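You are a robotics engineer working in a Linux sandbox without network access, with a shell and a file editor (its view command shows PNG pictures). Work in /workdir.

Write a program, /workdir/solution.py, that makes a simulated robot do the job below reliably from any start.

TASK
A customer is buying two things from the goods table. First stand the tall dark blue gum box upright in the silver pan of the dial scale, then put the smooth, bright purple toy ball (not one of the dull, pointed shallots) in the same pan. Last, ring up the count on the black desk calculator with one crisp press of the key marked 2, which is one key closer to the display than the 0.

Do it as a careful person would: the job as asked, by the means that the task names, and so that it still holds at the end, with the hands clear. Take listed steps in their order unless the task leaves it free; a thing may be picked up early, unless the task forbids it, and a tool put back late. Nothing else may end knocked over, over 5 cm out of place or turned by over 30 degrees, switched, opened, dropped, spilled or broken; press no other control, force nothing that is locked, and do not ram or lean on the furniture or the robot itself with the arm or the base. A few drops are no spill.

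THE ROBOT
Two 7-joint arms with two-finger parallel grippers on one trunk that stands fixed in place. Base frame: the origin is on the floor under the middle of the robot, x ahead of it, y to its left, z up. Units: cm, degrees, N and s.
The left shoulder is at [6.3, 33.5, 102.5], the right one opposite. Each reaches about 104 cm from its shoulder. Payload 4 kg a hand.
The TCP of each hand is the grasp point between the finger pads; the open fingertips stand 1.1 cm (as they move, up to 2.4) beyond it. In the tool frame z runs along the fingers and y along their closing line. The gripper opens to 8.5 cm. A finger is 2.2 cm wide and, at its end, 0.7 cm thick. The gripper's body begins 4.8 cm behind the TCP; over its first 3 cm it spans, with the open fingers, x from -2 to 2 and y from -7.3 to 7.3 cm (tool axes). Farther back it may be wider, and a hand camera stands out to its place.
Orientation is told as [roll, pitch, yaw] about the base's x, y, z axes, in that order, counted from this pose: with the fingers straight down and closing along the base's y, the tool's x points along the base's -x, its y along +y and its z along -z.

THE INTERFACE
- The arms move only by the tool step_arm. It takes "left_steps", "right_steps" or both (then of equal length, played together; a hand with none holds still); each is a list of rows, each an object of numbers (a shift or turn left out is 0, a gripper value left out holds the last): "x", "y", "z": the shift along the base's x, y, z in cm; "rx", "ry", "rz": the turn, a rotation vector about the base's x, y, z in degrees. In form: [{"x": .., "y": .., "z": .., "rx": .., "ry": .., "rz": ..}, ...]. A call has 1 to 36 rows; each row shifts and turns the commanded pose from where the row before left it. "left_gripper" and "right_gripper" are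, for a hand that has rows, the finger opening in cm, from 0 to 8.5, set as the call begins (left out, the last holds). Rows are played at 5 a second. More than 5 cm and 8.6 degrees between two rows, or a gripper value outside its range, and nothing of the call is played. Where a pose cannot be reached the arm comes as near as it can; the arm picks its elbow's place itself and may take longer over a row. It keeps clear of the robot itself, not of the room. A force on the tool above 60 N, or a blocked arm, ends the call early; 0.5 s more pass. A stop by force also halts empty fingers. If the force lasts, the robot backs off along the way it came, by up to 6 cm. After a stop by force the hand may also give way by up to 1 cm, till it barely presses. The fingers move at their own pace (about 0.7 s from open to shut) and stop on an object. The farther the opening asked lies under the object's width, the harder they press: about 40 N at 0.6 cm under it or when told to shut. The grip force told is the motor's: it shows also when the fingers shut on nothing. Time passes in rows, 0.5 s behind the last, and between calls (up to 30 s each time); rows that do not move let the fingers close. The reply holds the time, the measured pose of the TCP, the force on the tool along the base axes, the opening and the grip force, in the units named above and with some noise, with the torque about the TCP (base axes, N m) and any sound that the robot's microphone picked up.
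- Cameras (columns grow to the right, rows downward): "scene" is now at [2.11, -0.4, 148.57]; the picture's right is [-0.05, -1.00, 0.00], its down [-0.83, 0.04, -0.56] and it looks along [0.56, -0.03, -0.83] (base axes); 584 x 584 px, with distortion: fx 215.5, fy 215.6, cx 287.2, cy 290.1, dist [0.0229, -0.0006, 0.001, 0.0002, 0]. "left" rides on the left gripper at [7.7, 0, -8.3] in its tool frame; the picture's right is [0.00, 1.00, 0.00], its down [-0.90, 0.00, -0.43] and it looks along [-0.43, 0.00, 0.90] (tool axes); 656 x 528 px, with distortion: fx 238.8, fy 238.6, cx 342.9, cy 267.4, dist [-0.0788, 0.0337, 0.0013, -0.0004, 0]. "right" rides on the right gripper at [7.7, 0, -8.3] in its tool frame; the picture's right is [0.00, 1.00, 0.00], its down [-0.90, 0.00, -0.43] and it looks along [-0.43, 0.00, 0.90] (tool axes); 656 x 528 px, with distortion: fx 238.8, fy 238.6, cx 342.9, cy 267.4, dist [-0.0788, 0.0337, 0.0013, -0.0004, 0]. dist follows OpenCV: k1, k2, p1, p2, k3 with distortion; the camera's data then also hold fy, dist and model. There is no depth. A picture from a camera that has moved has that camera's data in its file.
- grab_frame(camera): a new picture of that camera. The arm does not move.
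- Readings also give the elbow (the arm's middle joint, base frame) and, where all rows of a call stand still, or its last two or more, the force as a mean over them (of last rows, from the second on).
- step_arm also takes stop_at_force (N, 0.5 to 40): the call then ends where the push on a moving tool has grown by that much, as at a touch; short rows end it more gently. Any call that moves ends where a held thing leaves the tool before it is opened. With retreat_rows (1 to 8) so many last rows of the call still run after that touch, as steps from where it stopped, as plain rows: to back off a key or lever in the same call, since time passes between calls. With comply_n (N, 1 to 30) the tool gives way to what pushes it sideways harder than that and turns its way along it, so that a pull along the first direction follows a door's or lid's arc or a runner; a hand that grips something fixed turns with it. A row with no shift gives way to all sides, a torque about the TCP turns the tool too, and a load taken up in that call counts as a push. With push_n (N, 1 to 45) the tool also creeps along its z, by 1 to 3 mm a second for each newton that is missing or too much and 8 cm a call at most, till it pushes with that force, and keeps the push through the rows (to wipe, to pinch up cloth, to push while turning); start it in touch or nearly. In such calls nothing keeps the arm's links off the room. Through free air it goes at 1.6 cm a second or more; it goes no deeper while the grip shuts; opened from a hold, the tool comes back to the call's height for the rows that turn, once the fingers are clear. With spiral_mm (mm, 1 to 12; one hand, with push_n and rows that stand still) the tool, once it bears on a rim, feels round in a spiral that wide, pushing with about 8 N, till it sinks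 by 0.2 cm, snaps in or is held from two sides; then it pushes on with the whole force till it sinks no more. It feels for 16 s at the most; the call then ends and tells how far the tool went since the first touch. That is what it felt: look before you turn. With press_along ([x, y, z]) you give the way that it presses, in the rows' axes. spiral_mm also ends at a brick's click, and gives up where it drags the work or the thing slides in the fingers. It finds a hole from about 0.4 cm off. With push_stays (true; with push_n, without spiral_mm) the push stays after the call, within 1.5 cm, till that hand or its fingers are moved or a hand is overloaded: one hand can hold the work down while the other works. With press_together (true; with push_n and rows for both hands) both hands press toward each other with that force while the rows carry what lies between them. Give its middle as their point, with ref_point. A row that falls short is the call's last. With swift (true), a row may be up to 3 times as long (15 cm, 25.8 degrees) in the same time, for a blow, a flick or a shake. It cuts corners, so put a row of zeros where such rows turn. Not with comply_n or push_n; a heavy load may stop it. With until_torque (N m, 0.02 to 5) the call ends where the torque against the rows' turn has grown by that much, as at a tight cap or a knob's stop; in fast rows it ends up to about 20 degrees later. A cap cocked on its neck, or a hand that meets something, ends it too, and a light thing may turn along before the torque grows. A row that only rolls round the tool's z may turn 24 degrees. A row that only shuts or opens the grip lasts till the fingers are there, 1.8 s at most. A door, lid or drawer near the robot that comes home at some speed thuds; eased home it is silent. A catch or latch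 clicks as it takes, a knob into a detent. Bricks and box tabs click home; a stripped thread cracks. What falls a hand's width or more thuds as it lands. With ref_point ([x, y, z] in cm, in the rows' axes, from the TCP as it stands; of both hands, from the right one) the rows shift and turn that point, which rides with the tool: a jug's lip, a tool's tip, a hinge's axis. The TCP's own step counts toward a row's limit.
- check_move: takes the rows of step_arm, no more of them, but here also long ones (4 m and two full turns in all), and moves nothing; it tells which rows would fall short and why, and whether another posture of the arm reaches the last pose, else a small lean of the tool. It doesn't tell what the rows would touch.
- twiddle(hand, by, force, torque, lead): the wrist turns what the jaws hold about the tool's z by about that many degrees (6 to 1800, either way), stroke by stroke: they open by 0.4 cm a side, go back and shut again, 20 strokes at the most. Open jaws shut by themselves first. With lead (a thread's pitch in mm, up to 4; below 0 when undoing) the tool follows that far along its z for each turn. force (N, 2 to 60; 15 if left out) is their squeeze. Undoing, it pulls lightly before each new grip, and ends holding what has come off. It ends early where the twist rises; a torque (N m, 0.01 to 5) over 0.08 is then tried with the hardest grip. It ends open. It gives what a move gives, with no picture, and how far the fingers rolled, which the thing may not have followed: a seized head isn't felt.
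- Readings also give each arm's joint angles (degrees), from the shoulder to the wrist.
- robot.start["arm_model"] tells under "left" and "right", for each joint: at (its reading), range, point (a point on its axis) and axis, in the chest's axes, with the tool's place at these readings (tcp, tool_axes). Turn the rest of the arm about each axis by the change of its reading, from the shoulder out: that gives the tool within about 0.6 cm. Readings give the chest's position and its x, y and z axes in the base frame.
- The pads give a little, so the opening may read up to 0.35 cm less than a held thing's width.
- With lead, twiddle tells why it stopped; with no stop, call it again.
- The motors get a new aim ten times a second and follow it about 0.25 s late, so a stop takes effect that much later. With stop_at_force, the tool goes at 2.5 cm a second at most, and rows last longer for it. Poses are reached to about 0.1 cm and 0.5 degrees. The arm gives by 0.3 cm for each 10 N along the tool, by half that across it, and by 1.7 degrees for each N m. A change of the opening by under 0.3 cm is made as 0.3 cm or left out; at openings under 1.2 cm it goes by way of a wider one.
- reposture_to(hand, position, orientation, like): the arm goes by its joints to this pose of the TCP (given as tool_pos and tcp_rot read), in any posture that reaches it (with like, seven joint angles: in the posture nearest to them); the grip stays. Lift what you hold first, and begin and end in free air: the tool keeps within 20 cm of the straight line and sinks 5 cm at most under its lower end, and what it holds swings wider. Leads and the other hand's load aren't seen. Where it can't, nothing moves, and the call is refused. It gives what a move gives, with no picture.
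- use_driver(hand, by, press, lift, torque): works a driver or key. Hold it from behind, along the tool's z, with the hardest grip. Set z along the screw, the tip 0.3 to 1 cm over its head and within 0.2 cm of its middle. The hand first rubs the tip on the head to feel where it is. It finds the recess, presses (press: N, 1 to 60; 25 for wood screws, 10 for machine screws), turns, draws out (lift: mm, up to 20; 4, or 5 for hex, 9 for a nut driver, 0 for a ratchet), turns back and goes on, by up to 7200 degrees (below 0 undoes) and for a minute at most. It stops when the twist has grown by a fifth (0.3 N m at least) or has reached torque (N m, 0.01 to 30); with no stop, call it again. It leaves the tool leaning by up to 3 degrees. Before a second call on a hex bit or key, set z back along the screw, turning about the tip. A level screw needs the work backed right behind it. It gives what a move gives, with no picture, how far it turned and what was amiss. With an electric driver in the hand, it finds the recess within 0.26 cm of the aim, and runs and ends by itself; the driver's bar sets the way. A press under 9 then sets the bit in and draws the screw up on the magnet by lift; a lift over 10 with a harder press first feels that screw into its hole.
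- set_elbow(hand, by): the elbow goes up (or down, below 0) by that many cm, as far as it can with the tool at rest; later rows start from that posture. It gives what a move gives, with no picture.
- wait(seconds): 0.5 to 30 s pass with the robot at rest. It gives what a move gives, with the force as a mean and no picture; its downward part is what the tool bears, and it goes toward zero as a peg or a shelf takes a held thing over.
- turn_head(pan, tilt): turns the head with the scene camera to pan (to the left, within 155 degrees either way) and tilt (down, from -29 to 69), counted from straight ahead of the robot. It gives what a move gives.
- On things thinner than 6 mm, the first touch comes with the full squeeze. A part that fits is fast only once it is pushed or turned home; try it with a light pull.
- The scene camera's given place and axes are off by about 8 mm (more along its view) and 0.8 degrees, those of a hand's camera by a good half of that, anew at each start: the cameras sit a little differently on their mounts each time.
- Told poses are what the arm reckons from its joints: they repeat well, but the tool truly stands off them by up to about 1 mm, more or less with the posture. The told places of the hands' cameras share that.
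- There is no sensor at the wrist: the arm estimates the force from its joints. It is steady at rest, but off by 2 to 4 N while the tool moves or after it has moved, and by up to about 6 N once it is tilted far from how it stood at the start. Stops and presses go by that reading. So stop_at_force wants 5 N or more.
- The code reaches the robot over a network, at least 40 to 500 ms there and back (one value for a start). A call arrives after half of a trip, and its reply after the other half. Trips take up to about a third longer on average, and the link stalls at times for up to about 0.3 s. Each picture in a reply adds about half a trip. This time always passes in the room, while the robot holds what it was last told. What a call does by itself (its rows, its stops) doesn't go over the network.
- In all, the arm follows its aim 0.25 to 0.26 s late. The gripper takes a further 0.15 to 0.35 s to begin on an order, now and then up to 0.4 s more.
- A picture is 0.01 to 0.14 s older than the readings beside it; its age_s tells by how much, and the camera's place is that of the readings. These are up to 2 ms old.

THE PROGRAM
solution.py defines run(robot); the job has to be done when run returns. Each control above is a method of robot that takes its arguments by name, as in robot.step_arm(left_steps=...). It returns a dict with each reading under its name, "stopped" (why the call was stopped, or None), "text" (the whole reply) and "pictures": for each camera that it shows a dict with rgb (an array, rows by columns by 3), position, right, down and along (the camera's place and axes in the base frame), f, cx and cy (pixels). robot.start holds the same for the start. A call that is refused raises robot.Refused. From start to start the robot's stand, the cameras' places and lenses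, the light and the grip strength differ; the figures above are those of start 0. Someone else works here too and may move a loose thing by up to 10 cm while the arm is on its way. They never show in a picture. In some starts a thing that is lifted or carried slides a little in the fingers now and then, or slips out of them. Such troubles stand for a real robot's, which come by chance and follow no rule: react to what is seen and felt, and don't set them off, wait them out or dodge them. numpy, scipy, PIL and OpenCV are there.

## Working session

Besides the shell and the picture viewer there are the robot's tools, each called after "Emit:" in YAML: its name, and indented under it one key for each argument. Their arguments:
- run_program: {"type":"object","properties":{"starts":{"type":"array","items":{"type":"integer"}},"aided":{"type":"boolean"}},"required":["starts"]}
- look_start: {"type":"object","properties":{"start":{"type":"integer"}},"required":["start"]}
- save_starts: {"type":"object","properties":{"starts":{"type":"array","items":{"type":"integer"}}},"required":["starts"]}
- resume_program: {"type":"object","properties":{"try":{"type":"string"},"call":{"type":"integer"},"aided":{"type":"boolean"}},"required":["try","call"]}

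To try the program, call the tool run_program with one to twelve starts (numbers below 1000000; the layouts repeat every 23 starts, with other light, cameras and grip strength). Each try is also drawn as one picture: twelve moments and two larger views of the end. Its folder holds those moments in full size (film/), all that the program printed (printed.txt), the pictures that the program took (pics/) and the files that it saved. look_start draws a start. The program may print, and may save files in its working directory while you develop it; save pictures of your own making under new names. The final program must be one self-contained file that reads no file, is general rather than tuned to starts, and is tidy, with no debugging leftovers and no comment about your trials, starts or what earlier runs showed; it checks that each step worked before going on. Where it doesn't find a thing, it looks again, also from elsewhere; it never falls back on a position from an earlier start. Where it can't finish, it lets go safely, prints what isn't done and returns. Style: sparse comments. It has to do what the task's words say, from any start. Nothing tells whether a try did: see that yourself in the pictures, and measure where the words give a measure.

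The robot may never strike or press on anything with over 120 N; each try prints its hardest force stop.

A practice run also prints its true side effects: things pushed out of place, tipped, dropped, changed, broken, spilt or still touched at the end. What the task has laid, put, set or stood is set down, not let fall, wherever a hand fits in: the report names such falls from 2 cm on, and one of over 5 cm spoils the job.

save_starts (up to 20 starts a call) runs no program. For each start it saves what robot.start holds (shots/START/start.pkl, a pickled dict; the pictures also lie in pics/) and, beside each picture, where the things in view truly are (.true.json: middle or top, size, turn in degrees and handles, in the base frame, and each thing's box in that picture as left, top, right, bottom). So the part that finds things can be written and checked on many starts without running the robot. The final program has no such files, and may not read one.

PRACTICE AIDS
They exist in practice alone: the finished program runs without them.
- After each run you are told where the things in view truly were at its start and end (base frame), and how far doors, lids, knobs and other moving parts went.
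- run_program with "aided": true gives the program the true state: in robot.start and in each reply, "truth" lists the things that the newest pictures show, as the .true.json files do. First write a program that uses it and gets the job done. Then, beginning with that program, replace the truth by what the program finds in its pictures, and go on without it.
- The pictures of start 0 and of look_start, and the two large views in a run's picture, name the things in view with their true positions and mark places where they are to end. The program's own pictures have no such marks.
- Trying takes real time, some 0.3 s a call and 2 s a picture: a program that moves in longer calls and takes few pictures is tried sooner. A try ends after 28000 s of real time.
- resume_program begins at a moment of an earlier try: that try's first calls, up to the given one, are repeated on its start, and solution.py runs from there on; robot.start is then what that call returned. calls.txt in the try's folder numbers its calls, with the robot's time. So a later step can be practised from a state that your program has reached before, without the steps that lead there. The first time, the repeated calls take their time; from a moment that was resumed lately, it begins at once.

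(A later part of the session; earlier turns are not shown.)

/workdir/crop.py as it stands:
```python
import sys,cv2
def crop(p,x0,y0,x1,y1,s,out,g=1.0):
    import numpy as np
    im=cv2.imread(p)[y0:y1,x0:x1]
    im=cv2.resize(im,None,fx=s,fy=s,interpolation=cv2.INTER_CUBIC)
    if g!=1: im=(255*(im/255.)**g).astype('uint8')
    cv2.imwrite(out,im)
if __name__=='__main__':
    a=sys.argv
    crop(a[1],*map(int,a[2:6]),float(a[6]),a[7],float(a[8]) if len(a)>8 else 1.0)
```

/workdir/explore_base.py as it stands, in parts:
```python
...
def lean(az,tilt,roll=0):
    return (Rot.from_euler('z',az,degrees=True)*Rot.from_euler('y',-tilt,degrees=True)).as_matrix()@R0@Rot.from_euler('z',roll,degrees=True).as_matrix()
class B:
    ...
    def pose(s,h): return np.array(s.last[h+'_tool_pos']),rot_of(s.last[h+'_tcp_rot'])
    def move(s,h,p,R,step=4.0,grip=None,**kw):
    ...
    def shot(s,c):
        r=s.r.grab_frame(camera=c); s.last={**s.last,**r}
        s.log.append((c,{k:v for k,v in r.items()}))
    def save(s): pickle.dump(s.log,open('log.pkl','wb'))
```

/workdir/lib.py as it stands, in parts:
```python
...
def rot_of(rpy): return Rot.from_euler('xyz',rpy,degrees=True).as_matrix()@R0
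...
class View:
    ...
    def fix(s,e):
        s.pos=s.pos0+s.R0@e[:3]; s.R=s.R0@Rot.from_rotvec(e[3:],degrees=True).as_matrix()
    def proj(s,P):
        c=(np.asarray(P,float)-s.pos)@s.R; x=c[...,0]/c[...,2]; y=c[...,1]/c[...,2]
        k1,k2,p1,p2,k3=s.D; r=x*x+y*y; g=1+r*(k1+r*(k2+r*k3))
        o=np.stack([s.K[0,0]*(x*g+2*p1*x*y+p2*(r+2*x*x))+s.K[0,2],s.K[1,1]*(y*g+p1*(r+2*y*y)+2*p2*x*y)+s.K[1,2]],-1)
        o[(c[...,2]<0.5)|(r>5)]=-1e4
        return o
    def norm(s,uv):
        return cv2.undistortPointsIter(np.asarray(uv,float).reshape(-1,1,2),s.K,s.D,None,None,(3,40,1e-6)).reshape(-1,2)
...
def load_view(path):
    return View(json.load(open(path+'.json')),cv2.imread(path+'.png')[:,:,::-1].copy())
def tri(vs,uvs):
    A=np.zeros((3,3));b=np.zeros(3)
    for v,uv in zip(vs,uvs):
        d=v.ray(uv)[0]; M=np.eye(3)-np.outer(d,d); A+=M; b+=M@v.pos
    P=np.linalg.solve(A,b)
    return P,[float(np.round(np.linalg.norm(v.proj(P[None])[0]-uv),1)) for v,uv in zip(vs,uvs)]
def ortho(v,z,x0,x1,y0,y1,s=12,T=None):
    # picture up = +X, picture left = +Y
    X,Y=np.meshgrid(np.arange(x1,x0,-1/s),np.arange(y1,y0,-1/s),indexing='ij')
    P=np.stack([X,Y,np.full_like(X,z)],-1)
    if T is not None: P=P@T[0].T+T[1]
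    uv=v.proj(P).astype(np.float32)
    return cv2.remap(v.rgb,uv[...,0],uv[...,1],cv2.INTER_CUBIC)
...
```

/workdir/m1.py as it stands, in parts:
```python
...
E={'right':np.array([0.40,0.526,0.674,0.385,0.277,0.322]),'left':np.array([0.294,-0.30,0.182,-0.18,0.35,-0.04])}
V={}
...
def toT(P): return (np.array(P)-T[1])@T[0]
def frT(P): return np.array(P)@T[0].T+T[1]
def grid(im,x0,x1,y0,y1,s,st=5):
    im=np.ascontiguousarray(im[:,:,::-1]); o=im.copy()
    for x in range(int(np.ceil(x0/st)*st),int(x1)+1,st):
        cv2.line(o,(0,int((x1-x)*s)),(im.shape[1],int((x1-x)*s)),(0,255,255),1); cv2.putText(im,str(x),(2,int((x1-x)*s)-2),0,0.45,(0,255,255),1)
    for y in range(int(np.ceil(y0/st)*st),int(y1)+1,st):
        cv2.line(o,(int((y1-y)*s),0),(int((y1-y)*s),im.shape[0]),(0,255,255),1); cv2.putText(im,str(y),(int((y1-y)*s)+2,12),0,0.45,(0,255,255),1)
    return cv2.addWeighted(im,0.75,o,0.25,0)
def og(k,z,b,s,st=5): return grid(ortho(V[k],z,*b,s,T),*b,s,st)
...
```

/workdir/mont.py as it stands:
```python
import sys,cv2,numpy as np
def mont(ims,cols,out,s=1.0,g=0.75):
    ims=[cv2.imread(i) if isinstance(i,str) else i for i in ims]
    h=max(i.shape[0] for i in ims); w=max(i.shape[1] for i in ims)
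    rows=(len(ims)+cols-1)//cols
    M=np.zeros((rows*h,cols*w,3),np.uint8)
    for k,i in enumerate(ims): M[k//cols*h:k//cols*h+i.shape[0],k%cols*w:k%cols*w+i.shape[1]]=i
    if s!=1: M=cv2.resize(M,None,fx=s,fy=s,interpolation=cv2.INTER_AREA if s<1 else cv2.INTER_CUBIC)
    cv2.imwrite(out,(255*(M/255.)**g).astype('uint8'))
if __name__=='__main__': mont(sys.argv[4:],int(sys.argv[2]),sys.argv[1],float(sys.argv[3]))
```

View /workdir/v/a.png

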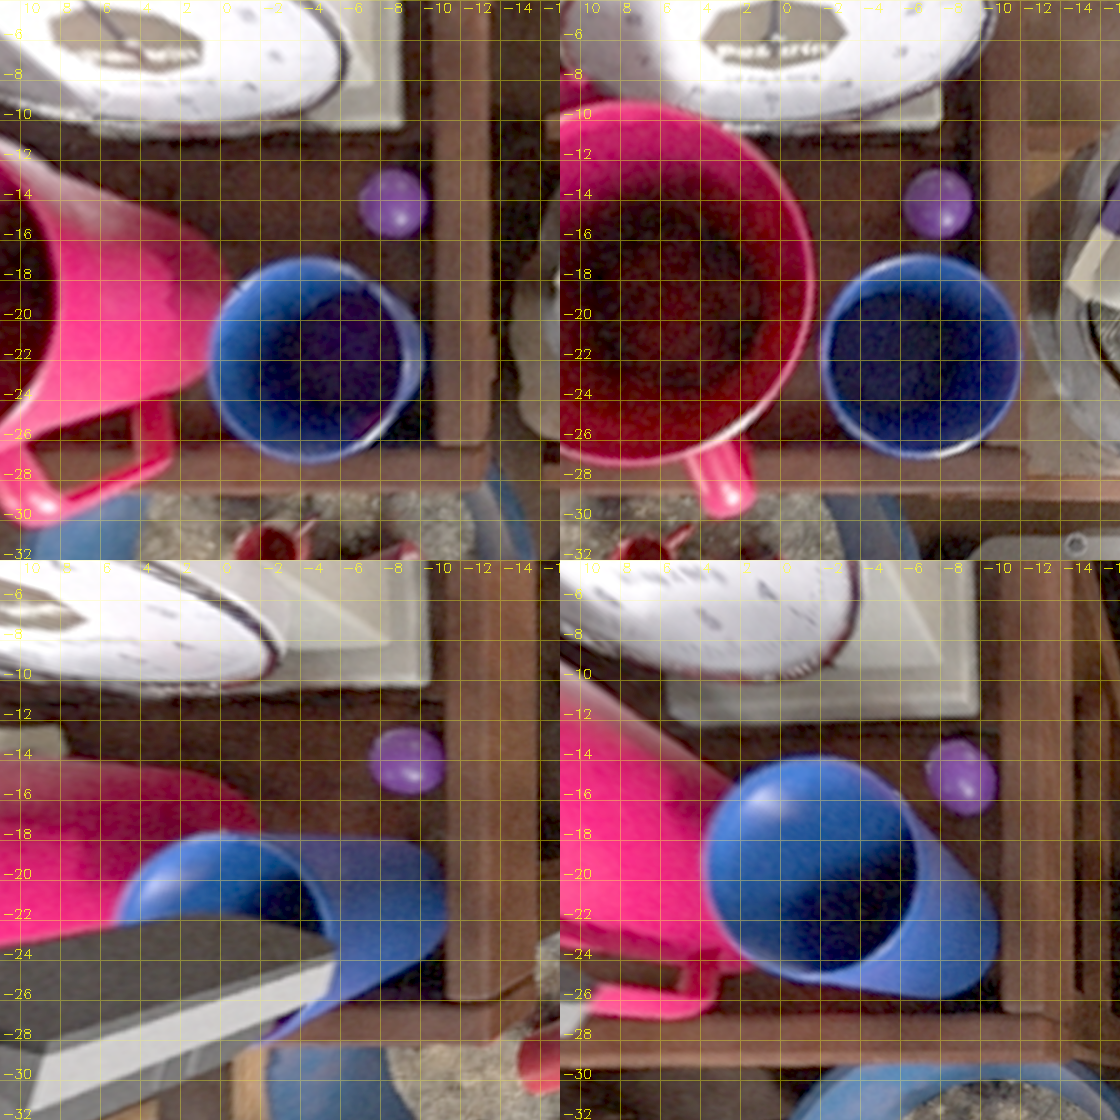

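```bash
cd /workdir; cat > m2.py <<'E'
from m1 import *
b=(-32,24,-16,46)
mont([og(k,82,b,10,5) for k in (11,13,29,32)],2,'v/a.png',g=0.55)
v=[load_view('runs/004_start1/pics/004_scene')]
from crop import crop
crop('runs/004_start1/pics/004_scene.png',80,120,400,400,3.5,'v/b.png',0.65)
E
python3 m2.py
```

```text
(no output)
```

View /workdir/v/a.png

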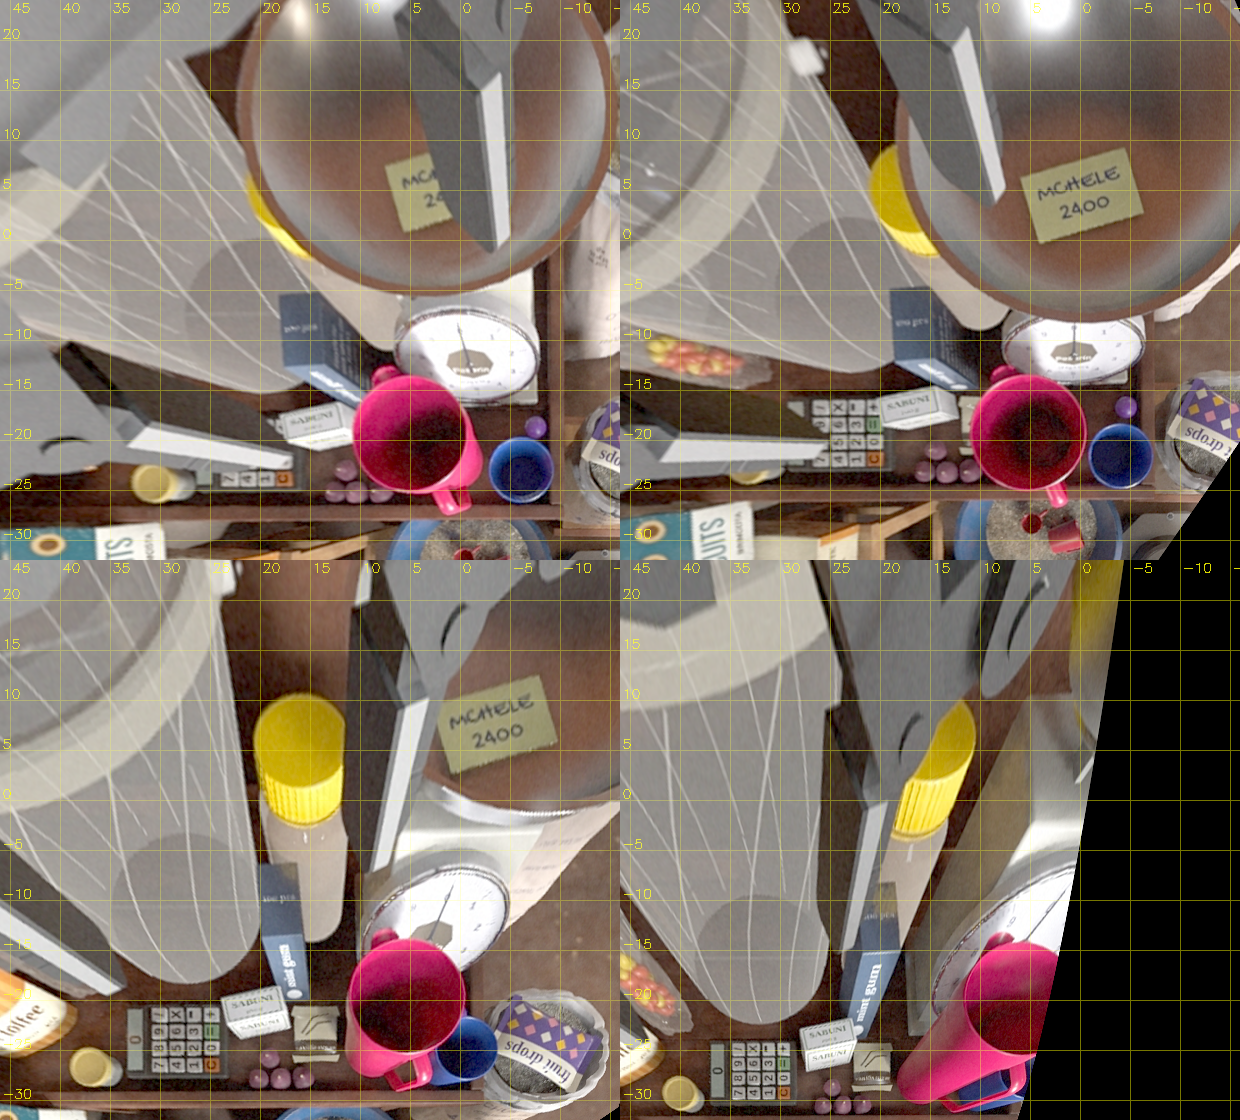

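View /workdir/v/b.png

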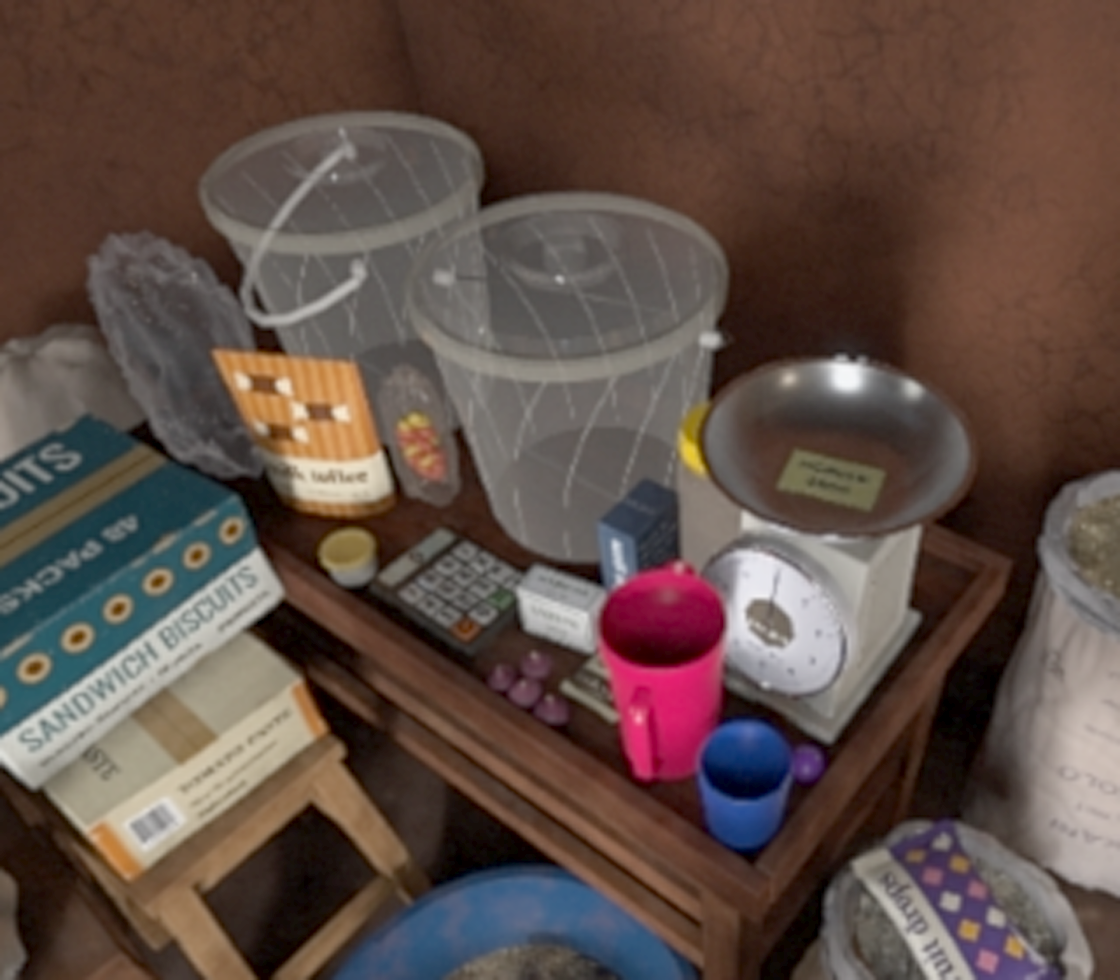

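```bash
cd /workdir; cat > m3.py <<'E'
from m1 import *
S=load_view('runs/004_start1/pics/004_scene')
V['s']=S
def t(*a):
    vs=[V[k] for k in a[::2]]; P,e=tri(vs,[np.array(u,float) for u in a[1::2]]); return toT(P).round(1),e
def sc(x,y): return (80+x/3.5-.36,120+y/3.5-.36)
if __name__=='__main__':
    print('biscuit corner low',t(29,(507,268),32,(1119-656,248),34,(513,773-528),36,(1211-656,766-528)))
    print('biscuit corner low',t(29,(507,268),32,(1119-656,248),'s',sc(281,592)))
    print('biscuit corner top',t(29,(545,291),32,(1173-656,294),'s',sc(240,497)))
    print('tomato',t(29,(464,204),32,(1080-656,180),34,(456,662-528)))
    print('toffee top',t(29,(509,389),32,(1138-656,399),'s',sc(358,362)))
    print('toffee top',t(29,(610,386),32,(1215-656,397),'s',sc(213,351)))
    print('bucket lug',t(29,(272,444),13,(910-656,405),'s',sc(712,341)))
    print('soap',t(34,(203,762-528),32,(912-656,230),29,(336,246)))
    print('soap',t(34,(267,817-528),32,(951-656,265),29,(374,277)))
    print('soap',t(34,(179,801-528),32,(898-656,255),29,(329,267)))
E
python3 m3.py
cat > m4.py <<'E'
from m3 import *
def circ(x,y,z,r,n=60):
    a=np.linspace(0,2*np.pi,n); return np.c_[x+r*np.cos(a),y+r*np.sin(a),np.full(n,z)]
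def rect(x0,x1,y0,y1,z): return np.concatenate([np.linspace(a,b,12) for a,b in zip([(x0,y0,z),(x1,y0,z),(x1,y1,z),(x0,y1,z)],[(x1,y0,z),(x1,y1,z),(x0,y1,z),(x0,y0,z)])])
a=np.linspace(0,2*np.pi,60)
L=[circ(0,0,92.4,12.7),circ(0,0,87.3,6),circ(-19.6,5.4,82.3,5.6),circ(-19.6,5.4,61.5,4.5),circ(-21.7,-5.2,71.3,4.2),circ(-21.7,-5.2,61.5,3.4),circ(5.5,16.2,82.5,4.3),
 circ(4.9,37,61.5,12.3),circ(4.9,37,93,16),circ(4.9,37,90.5,16),rect(-26.4,18,-11,90,64.5),rect(-10.3,10.3,-8.2,8.2,62.7),
 np.c_[-8+2.0*np.sin(a),7.3*np.cos(a),75+7.3*np.sin(a)]]
ims=[]
for k,b,s in [('s',(120,130,380,380),2.6),(29,(130,130,520,500),1.7),(13,(60,60,450,450),1.7),(22,(150,140,490,470),2)]:
    im=cv2.resize(V[k].rgb[b[1]:b[3],b[0]:b[2],::-1],None,fx=s,fy=s,interpolation=cv2.INTER_CUBIC)
    for l in L:
        uv=V[k].proj(frT(l)); ok=uv[:,0]>-5000; uv=(uv[ok]-b[:2]+.5)*s-.5
        cv2.polylines(im,[np.int32(uv*8)],False,(0,255,0),1,cv2.LINE_AA,3)
    ims.append(im)
mont(ims,2,'v/a.png',g=0.65)
E
python3 m4.py
```

```text
biscuit corner low (array([-28.1,  61. ,  56.8]), [5.9, 4.1, 7.2, 2.3])
biscuit corner low (array([-27.4,  63.8,  53.7]), [5.6, 5.1, 1.8])
biscuit corner top (array([-27.9,  62.7,  70.5]), [7.0, 9.0, 0.5])
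tomato (array([-36.2,  48. ,  45.4]), [2.5, 3.3, 9.4])
toffee top (array([-7.3, 66.9, 76.6]), [6.0, 18.3, 4.9])
toffee top (array([-20.2,  70.3,  83.2]), [0.8, 1.1, 0.7])
bucket lug (array([ 8. , 20.7, 89.6]), [0.6, 3.1, 1.2])
soap (array([-16.3,  19.8,  63. ]), [3.0, 0.7, 0.9])
soap (array([-15.1,  28.6,  67.2]), [3.8, 1.2, 2.7])
soap (array([-13.4,  19.6,  67.4]), [6.7, 1.5, 2.3])
```

View /workdir/v/a.png

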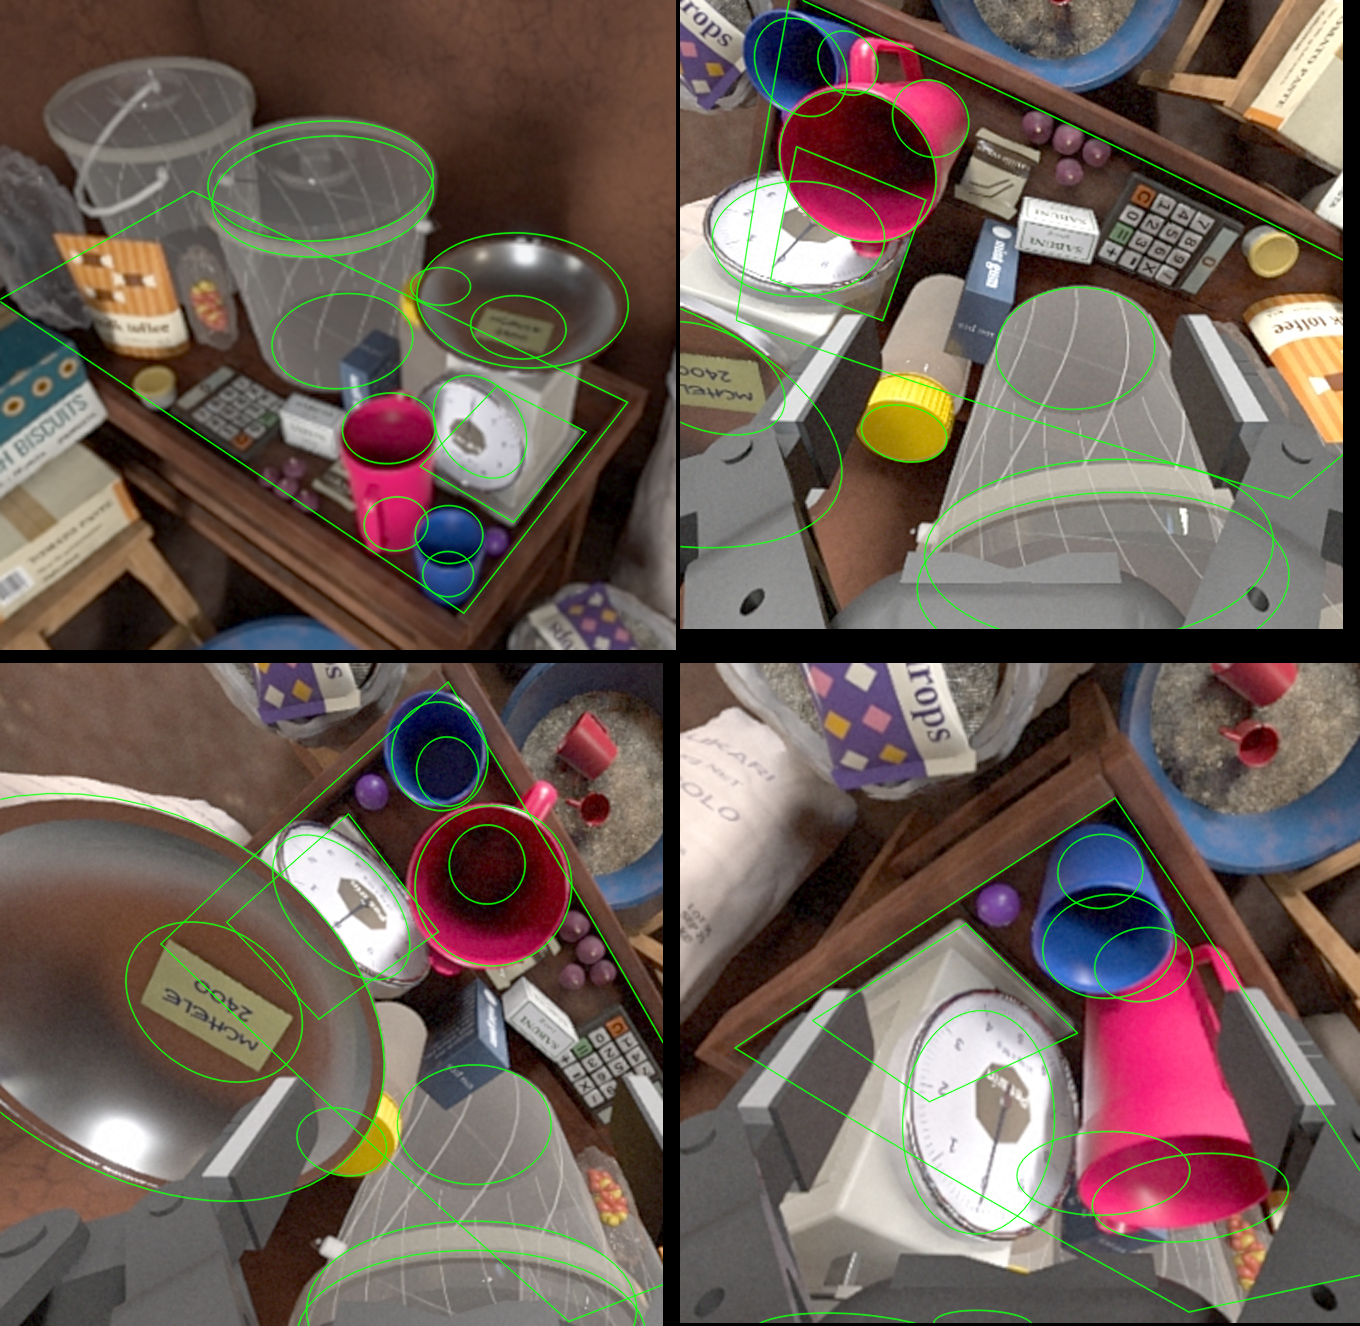

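```bash
cd /workdir; cat explore_base.py > solution.py; cat >> solution.py <<'E'
def run(robot):
    b=B(robot)
    b.move('left',[42,22,112],lean(-20,0))
    b.move('right',[48,-14,108],lean(0,0))
    b.move('left',[45,8,108],lean(-75,65))
    for az,gs in [(10,[8.5,4.6]),(55,[4.6]),(100,[8.5,6.5,4.6,3.4,0]),(190,[0])]:
        for g in gs:
            b.move('right',[48,-10,108],lean(az,0),grip=g)
            b.last=robot.wait(seconds=1.0); print(b.last['right_grip_width'])
            b.log.append(('state',{k:v for k,v in b.last.items() if k!='pictures'}))
            b.shot('left'); b.shot('right'); b.shot('scene')
    b.save()
E
```

```text
(no output)
```

Emit:
run_program:
  starts: [1]

```text
start 1: the program ran to its end; ended at 38 s after 48 calls; force stops 0; side effects: none; picture: runs/005_start1/film.png
truly, at the start (base frame, cm): mint gum box middle [79.9, -3.7, 69.7], turned -131.0 degrees; scale pan middle [71.1, -21.8, 89.7], turned -133.0 degrees; toy ball middle [55.4, -17.7, 63.2], turned -135.0 degrees; calculator two key middle [82.3, 17.1, 63.4], slid to -0.0 (shut 0.0, open 0.2); price card middle [71.1, -21.8, 87.4], its own corners [[70.8, -16.5, 87.3], [66.5, -24.4, 87.3], [71.4, -27.1, 87.3], [75.7, -19.2, 87.3]], 100% lying open
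truly, at the end (base frame, cm): mint gum box middle [79.9, -3.7, 69.7], turned -131.0 degrees; scale pan middle [71.1, -21.8, 89.7], turned -133.0 degrees; toy ball middle [55.4, -17.7, 63.2], turned -135.0 degrees; calculator two key middle [82.3, 17.1, 63.4], slid to -0.0 (shut 0.0, open 0.2); price card middle [71.1, -21.8, 87.4], its own corners [[70.8, -16.5, 87.3], [66.5, -24.4, 87.3], [71.4, -27.1, 87.3], [75.7, -19.2, 87.3]], 100% lying open; scale platform middle [71.1, -21.8, 86.2], slid to -0.0 (shut -0.2, open 1.6); scale needle middle [65.0, -15.1, 74.3], turned to -0.1 degrees (shut -60.0, open 420.0); jug middle [59.7, -3.8, 71.4], turned -23.0 degrees; beaker middle [51.5, -10.6, 66.4], turned -135.0 degrees; dial scale middle [71.6, -21.3, 72.6], turned -133.0 degrees
truly, parts that move: calculator two key slides from 0 (shut) to 2 (open) mm: -0 at the start, -0 to -0 on the way, -0 at the end; scale needle turns from -60 (shut) to 420 (open) degrees: -0.1 at the start, -0.1 to -0.1 on the way, -0.1 at the end; scale platform slides from -2 (shut) to 16 (open) mm: -0 at the start, -0 to -0 on the way, -0 at the end
left move [ 42  22 112] err [ 0.    0.   -0.01] 0.1 None [-15.7, 12.0, -41.2, 82.5, 7.9, 88.5, 174.8] [0.5, -1.5, 0.6] 2.2 []
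right move [ 48 -14 108] err [ 0.    0.07 -0.07] 0.2 None [-10.2, 32.4, -62.9, 73.3, 28.5, 90.6, 131.8] [-0.4, -0.3, -0.4] 4.0 []
left move [ 45   8 108] err [ 0.   -0.09  0.07] 0.4 None [-48.7, 77.4, -116.3, 120.8, 69.8, 39.8, 175.0] [-2.6, 1.0, 0.4] 7.1 []
right move [ 48 -10 108] err [-0.01 -0.02  0.01] 0.2 None [-3.9, 35.3, -63.6, 69.4, 31.1, 92.7, 136.7] [0.5, -0.6, 0.6] 8.1 []
8.53
right move [ 48 -10 108] err [ 0.07 -0.03  0.02] 0.2 None [-4.0, 35.3, -63.6, 69.4, 31.1, 92.7, 136.8] [-0.4, -0.8, 0.6] 11.6 []
4.61
right move [ 48 -10 108] err [ 0.04 -0.02 -0.02] 0.2 None [-6.9, 40.7, -76.2, 69.5, 39.6, 96.7, 175.5] [-0.8, 0.0, -1.0] 15.6 []
4.64
right move [ 48 -10 108] err [-0.1  -0.01 -0.05] 27.4 None [-4.2, 60.4, -111.2, 69.9, 66.3, 117.5, 175.3] [0.9, -0.6, -0.4] 19.0 []
8.53
right move [ 48 -10 108] err [-0.2   0.03 -0.17] 27.0 None [-4.3, 60.3, -111.1, 70.7, 66.4, 117.2, 175.3] [0.9, 0.2, -0.5] 22.5 []
6.53
right move [ 48 -10 108] err [-0.32  0.02 -0.16] 26.5 None [-4.3, 60.3, -111.2, 70.9, 66.3, 117.2, 175.5] [1.2, 0.4, 0.3] 26.0 []
4.61
right move [ 48 -10 108] err [-0.31  0.02 -0.25] 26.5 None [-4.4, 60.4, -111.2, 71.1, 66.3, 117.1, 175.5] [1.1, 0.2, 0.4] 29.5 []
3.39
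right move [ 48 -10 108] err [-0.42  0.04 -0.26] 26.0 None [-4.4, 60.4, -111.3, 71.2, 66.3, 117.1, 175.8] [1.3, 0.1, 0.1] 33.0 []
0.0
right move [ 48 -10 108] err [-0.5   0.07 -0.36] 115.5 None [-4.6, 60.8, -112.1, 71.9, 66.5, 117.0, 175.7] [0.7, 1.0, 0.7] 35.9 []
0.0
```

```bash
cd /workdir; ls runs/005_start1/pics/*.png | xargs -n1 basename | tr '\n' ' '; cat >> lib.py <<'E'
def load_log(path):
    out=[];st=None
    for c,r in pickle.load(open(path,'rb')):
        if c=='state': st=r
        else: out.append((c,View(r['pictures'][c]),st))
    return out
E
cat > g1.py <<'E'
from lib import *
from mont import mont
L=load_log('runs/005_start1/log.pkl')
Ls=[l for l in L if l[0]=='left']
mont([Ls[i][1].rgb[:400,:,::-1] for i in (0,2,3,5,6,7)],2,'v/a.png',g=0.6)
E
python3 g1.py
```

```text
000_left.png 000_right.png 000_scene.png 007_left.png 008_right.png 009_scene.png 012_left.png 013_right.png 014_scene.png 017_left.png 018_right.png 019_scene.png 022_left.png 023_right.png 024_scene.png 027_left.png 028_right.png 029_scene.png 032_left.png 033_right.png 034_scene.png 037_left.png 038_right.png 039_scene.png 042_left.png 043_right.png 044_scene.png 047_left.png 048_right.png 049_scene.png 
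```

View /workdir/v/a.png

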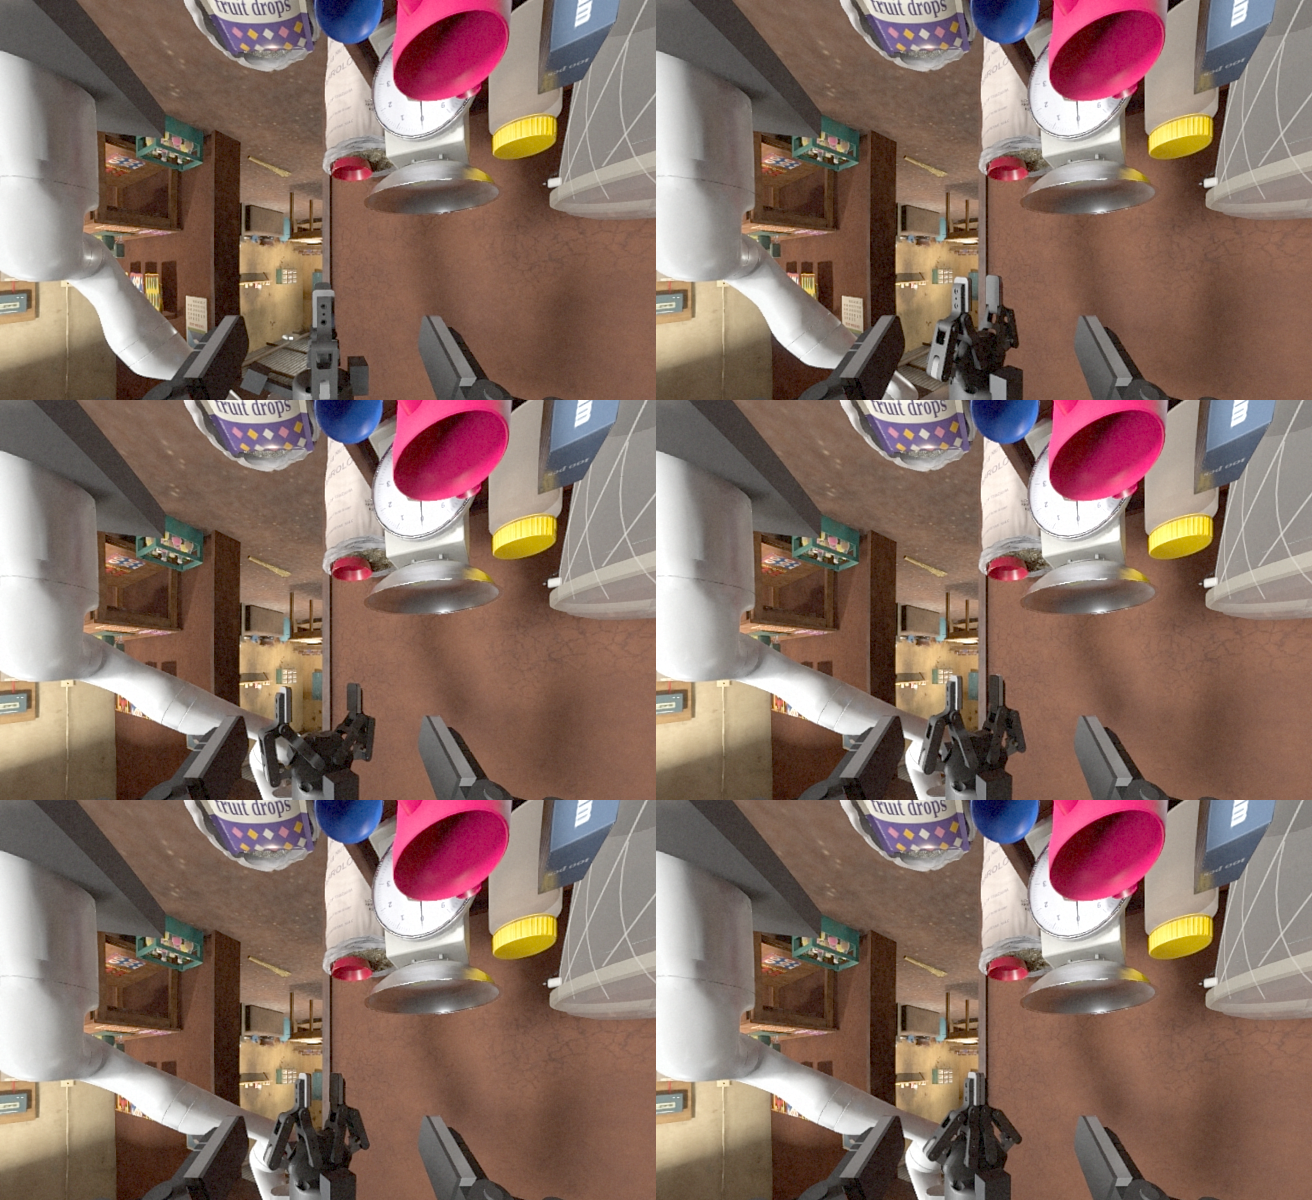

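```bash
cd /workdir; cat explore_base.py > solution.py; cat >> solution.py <<'E'
def run(robot):
    b=B(robot)
    b.move('left',[42,22,118],lean(-20,0))
    b.move('right',[45,-14,102],lean(0,0))
    b.move('left',[44,10,122],lean(-82,55))
    for az,gs in [(0,[8.5,0]),(-90,[8.5,6.5,4.6,3.4,0]),(-180,[4.6]),(-270,[4.6,0])]:
        for g in gs:
            b.move('right',[44,-10,102],lean(az,0),grip=g)
            b.last=robot.wait(seconds=1.0); print(b.last['right_grip_width'])
            b.log.append(('state',{k:v for k,v in b.last.items() if k!='pictures'}))
            b.shot('left')
    b.save()
E
```

```text
(no output)
```

Emit:
run_program:
  starts: [1]

```text
start 1: the program ran to its end; ended at 43 s after 33 calls; force stops 0; side effects: none; picture: runs/006_start1/film.png
truly, at the start (base frame, cm): mint gum box middle [79.9, -3.7, 69.7], turned -131.0 degrees; scale pan middle [71.1, -21.8, 89.7], turned -133.0 degrees; toy ball middle [55.4, -17.7, 63.2], turned -135.0 degrees; calculator two key middle [82.3, 17.1, 63.4], slid to -0.0 (shut 0.0, open 0.2); price card middle [71.1, -21.8, 87.4], its own corners [[70.8, -16.5, 87.3], [66.5, -24.4, 87.3], [71.4, -27.1, 87.3], [75.7, -19.2, 87.3]], 100% lying open
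truly, at the end (base frame, cm): mint gum box middle [79.9, -3.7, 69.7], turned -131.0 degrees; scale pan middle [71.1, -21.8, 89.7], turned -133.0 degrees; toy ball middle [55.4, -17.7, 63.2], turned -135.0 degrees; calculator two key middle [82.3, 17.1, 63.4], slid to -0.0 (shut 0.0, open 0.2); price card middle [71.1, -21.8, 87.4], its own corners [[70.8, -16.5, 87.3], [66.5, -24.4, 87.3], [71.4, -27.1, 87.3], [75.7, -19.2, 87.3]], 100% lying open; scale needle middle [65.0, -15.1, 74.3], turned to -0.1 degrees (shut -60.0, open 420.0); jug middle [59.7, -3.8, 71.4], turned -23.0 degrees; beaker middle [51.5, -10.6, 66.4], turned -135.0 degrees; dial scale middle [71.6, -21.3, 72.6], turned -133.0 degrees
truly, parts that move: calculator two key slides from 0 (shut) to 2 (open) mm: -0 at the start, -0 to -0 on the way, -0 at the end; scale needle turns from -60 (shut) to 420 (open) degrees: -0.1 at the start, -0.1 to -0.1 on the way, -0.1 at the end
left move [ 42  22 118] err [0.03 0.06 0.05] 0.1 None [-13.8, 12.5, -40.9, 70.8, 8.3, 99.6, 175.1] [0.1, -1.7, 0.3] 2.1 []
right move [ 45 -14 102] err [ 0.01  0.03 -0.02] 0.2 None [-13.0, 31.0, -62.7, 87.4, 27.8, 78.7, 128.2] [-1.2, -0.6, -1.2] 4.1 []
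left move [ 44  10 122] err [-0.05 -0.01 -0.04] 0.4 None [-28.3, 74.5, -148.0, 93.4, 64.7, 88.0, 175.4] [-2.0, 0.1, 0.2] 7.2 []
right move [ 44 -10 102] err [ 0.08 -0.02 -0.02] 0.1 None [-6.1, 32.1, -61.3, 85.3, 28.3, 79.5, 123.2] [-0.4, -0.5, -0.2] 8.3 []
8.53
right move [ 44 -10 102] err [-0.04  0.01  0.01] 0.4 None [-6.2, 31.8, -61.4, 85.6, 28.1, 79.2, 122.8] [-0.7, -0.9, -1.4] 11.4 []
0.0
right move [ 44 -10 102] err [ 0.02  0.   -0.03] 0.1 None [5.9, 24.4, -37.7, 85.9, 15.2, 74.9, 45.0] [-0.2, 0.4, -1.0] 16.2 []
8.53
right move [ 44 -10 102] err [-0.06  0.03 -0.03] 0.2 None [5.9, 24.3, -37.7, 86.0, 15.2, 74.9, 45.1] [0.0, 0.2, -1.4] 19.4 []
6.53
right move [ 44 -10 102] err [ 0.04  0.   -0.03] 0.3 None [5.9, 24.4, -37.6, 85.9, 15.2, 74.9, 44.7] [-0.4, 0.1, -1.6] 22.5 []
4.64
right move [ 44 -10 102] err [ 0.01 -0.06  0.06] 0.5 None [5.3, 24.0, -37.7, 86.2, 14.7, 74.5, 45.2] [-1.0, 0.8, -1.3] 25.6 []
3.45
right move [ 44 -10 102] err [ 0.    0.05 -0.04] 0.1 None [6.0, 24.4, -37.6, 85.9, 15.2, 74.9, 45.0] [-1.1, -0.1, -0.6] 28.7 []
0.0
right move [ 44 -10 102] err [ 0.01  0.01 -0.03] 0.3 None [19.0, 20.9, -17.1, 86.6, 6.1, 73.1, -36.6] [0.3, 0.3, -0.6] 33.5 []
4.61
right move [ 44 -10 102] err [-0.01 -0.01 -0.06] 0.4 None [30.2, 20.1, -0.8, 86.8, -0.1, 73.3, -121.1] [0.0, 0.4, -0.5] 38.5 []
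4.61
right move [ 44 -10 102] err [-0.06  0.05  0.06] 0.2 None [30.5, 19.7, -0.8, 87.1, 0.3, 73.0, -121.4] [-0.3, 0.3, -1.5] 41.6 []
0.0
```

```bash
cd /workdir; cat > g1.py <<'E'
from m1 import *
L=load_log('runs/006_start1/log.pkl')
ims=[]
for i in (0,2,4,6,8,9):
    c,v,st=L[i]; v.fix(E['left']); R=rot_of(st['right_tcp_rot']); p=np.array(st['right_tool_pos'])
    M=np.c_[-R[:,2],R[:,0 if i==0 else 1],np.cross(-R[:,2],R[:,0 if i==0 else 1])]
    b=(-4,22,-11,11)
    ims.append(grid(ortho(v,0,*b,20,(M,p)),*b,20,2))
    print(((v.pos-p)@R).round(1))
mont(ims,3,'v/a.png',g=0.5)
E
python3 g1.py
```

```text
[  1.3  31.  -18. ]
[ 30.9  -1.2 -18.1]
[ 30.9  -1.5 -18.1]
[ 30.9  -1.2 -18.1]
[-31.    1.4 -17.9]
[-30.9   1.2 -17.9]
```

View /workdir/v/a.png

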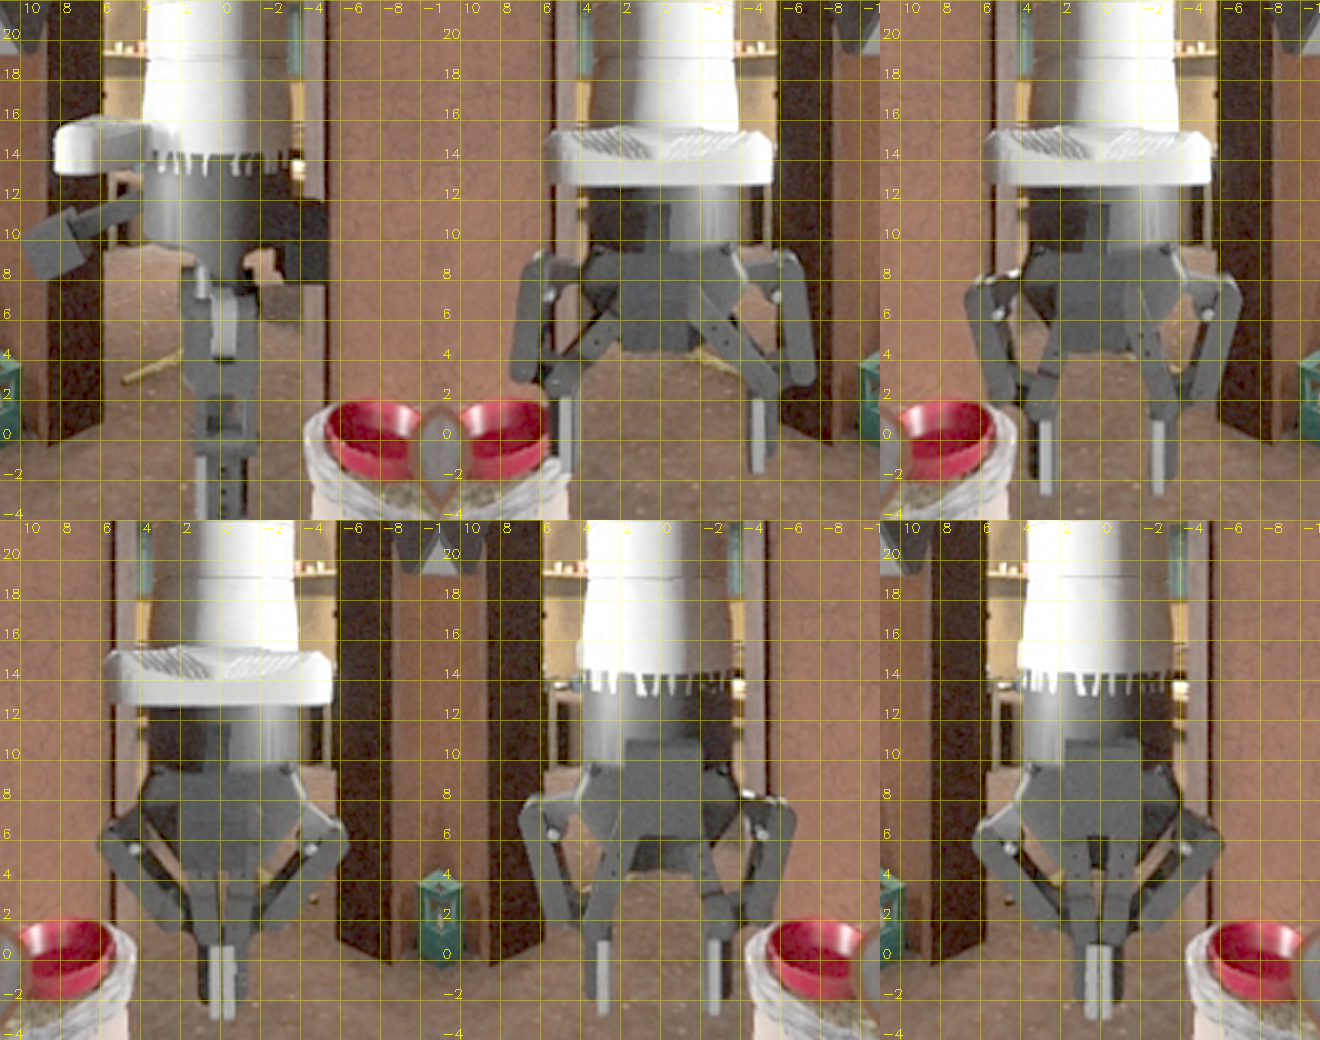

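```bash
cd /workdir; cat explore_base.py > solution.py; cat >> solution.py <<'E'
def tip(w): return np.sqrt(5.7**2-(w/2-0.6)**2)-3.278
def run(robot):
    b=B(robot); TR={}
    def upd(r,tag):
        for t in r.get('truth',[]):
            o=TR.get(t['name'])
            if o is not None and t['name'] in ('mint gum box','toy ball','scale pan','calculator two key') and np.linalg.norm(np.subtract(o['centre'],t['centre']))>0.15: print('   TRUTH',tag,t['name'],t['centre'],t.get('yaw'),t.get('tilt'))
            TR[t['name']]=t
    def look(c,tag):
        b.log.append(('state',{k:v for k,v in b.last.items() if k!='pictures'}))
        b.shot(c); upd(b.last,tag)
    upd(robot.start,'start')
    def D(az): return np.array([np.cos(np.radians(az)),np.sin(np.radians(az)),0])
    Z=np.array([0,0,1.])
    ty=TR['scale pan']['yaw']+88
    b.move('right',[33,-42,112],lean(0,0))
    def boxpose():
        t=TR['mint gum box']; az=t['yaw']+90
        return np.array(t['centre'])+Z*(8.25-1.8)-0.5*D(az),lean(az,40),az
    p,R,az=boxpose()
    b.move('left',p-R[:,2]*14+Z*14,R,grip=7.0); look('left','box high')
    p,R,az=boxpose()
    b.move('left',p-R[:,2]*12+Z*3,R); look('left','box pre')
    p,R,az=boxpose()
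    b.move('left',p-R[:,2]*6,R); look('left','box pre2')
    p,R,az=boxpose()
    b.move('left',p,R,step=1.5); look('left','box at')
    b.move('left',p,R,grip=4.4); b.last=robot.wait(seconds=0.6); print('grip',b.last['left_grip_width'],b.last['left_grip_force']); look('left','gripped')
    b.move('left',p+Z*8-D(az)*1.5,R,step=2); look('left','lift1')
    pan=np.array(TR['scale pan']['centre'])
    b.move('left',p+Z*33-D(az)*5,lean(az,40),step=3); look('left','lift2')
    q=pan+D(az+90)*1.5-0.5*D(az); q[2]=87.4+14.7
    b.move('left',q+Z*6.5-D(az)*4,R,step=3); look('left','over')
    b.move('left',q+Z*1.5,R,step=2); look('left','low'); look('scene','low')
    print('grip',b.last['left_grip_width'],b.last['left_grip_force'])
    b.move('left',q-Z*0.8,R,step=0.12,stop_at_force=5); look('left','down')
    p=b.pose('left')[0]
    b.move('left',p,R,grip=7); b.last=robot.wait(seconds=0.6)
    b.move('left',p-R[:,2]*10,R,step=2); look('left','released')
    b.move('left',[45,22,110],lean(-30,20),grip=0)
    baz=ty+90
    def ballpose():
        R=lean(baz,25); return np.array(TR['toy ball']['centre'])-R[:,2]*(2.3-1.0),R
    p,R=ballpose()
    b.move('right',p-R[:,2]*28,R,grip=4.8); look('right','ball high')
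    p,R=ballpose()
    b.move('right',p-R[:,2]*12,R); look('right','ball pre')
    p,R=ballpose()
    b.move('right',p-R[:,2]*4,R); look('right','ball pre2')
    p,R=ballpose()
    b.move('right',p,R,step=0.5,stop_at_force=8); look('right','ball at')
    b.move('right',p,R,grip=2.9); b.last=robot.wait(seconds=0.6); print('grip',b.last['right_grip_width'],b.last['right_grip_force']); look('right','gripped')
    b.move('right',p-R[:,2]*12,R,step=2); look('right','blift')
    b.move('right',p-R[:,2]*12+Z*28,R); look('right','blift2')
    R=lean(baz-25,28); q=pan-D(az+90)*3.8; q[2]=87.4+1.7; q-=R[:,2]*1.3
    b.move('right',q-R[:,2]*10+Z*3,R); look('right','bover')
    b.move('right',q+Z*1.0,R,step=2); look('right','blow')
    b.move('right',q-Z*0.8,R,step=0.12,stop_at_force=5); look('right','bdown')
    p=b.pose('right')[0]
    b.move('right',p,R,grip=4.8); b.last=robot.wait(seconds=0.6)
    b.move('right',p-R[:,2]*10+Z*2,R,step=2); look('right','brel')
    b.move('right',[38,-40,112],lean(0,0))
    R=lean(-12,33)
    def keypose(): return np.array(TR['calculator two key']['handles'][0])-R[:,2]*2.4-R[:,0]*1.1
    p=keypose(); b.move('left',p-R[:,2]*15+Z*5,R); look('left','key high')
    p=keypose(); b.move('left',p+Z*4,R); look('left','key pre')
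    p=keypose(); b.move('left',p+Z*0.8,R,step=2); look('left','key pre2')
    b.last=robot.step_arm(left_steps=[dict(z=-0.25)]*7+[dict(z=1.5)]*2,stop_at_force=6,retreat_rows=2); print(b.last['text'][:400])
    b.move('left',p-R[:,2]*6+Z*5,R); look('left','key done')
    b.move('left',[45,25,105],R); look('scene','end')
    b.save()
E
```

```text
(no output)
```

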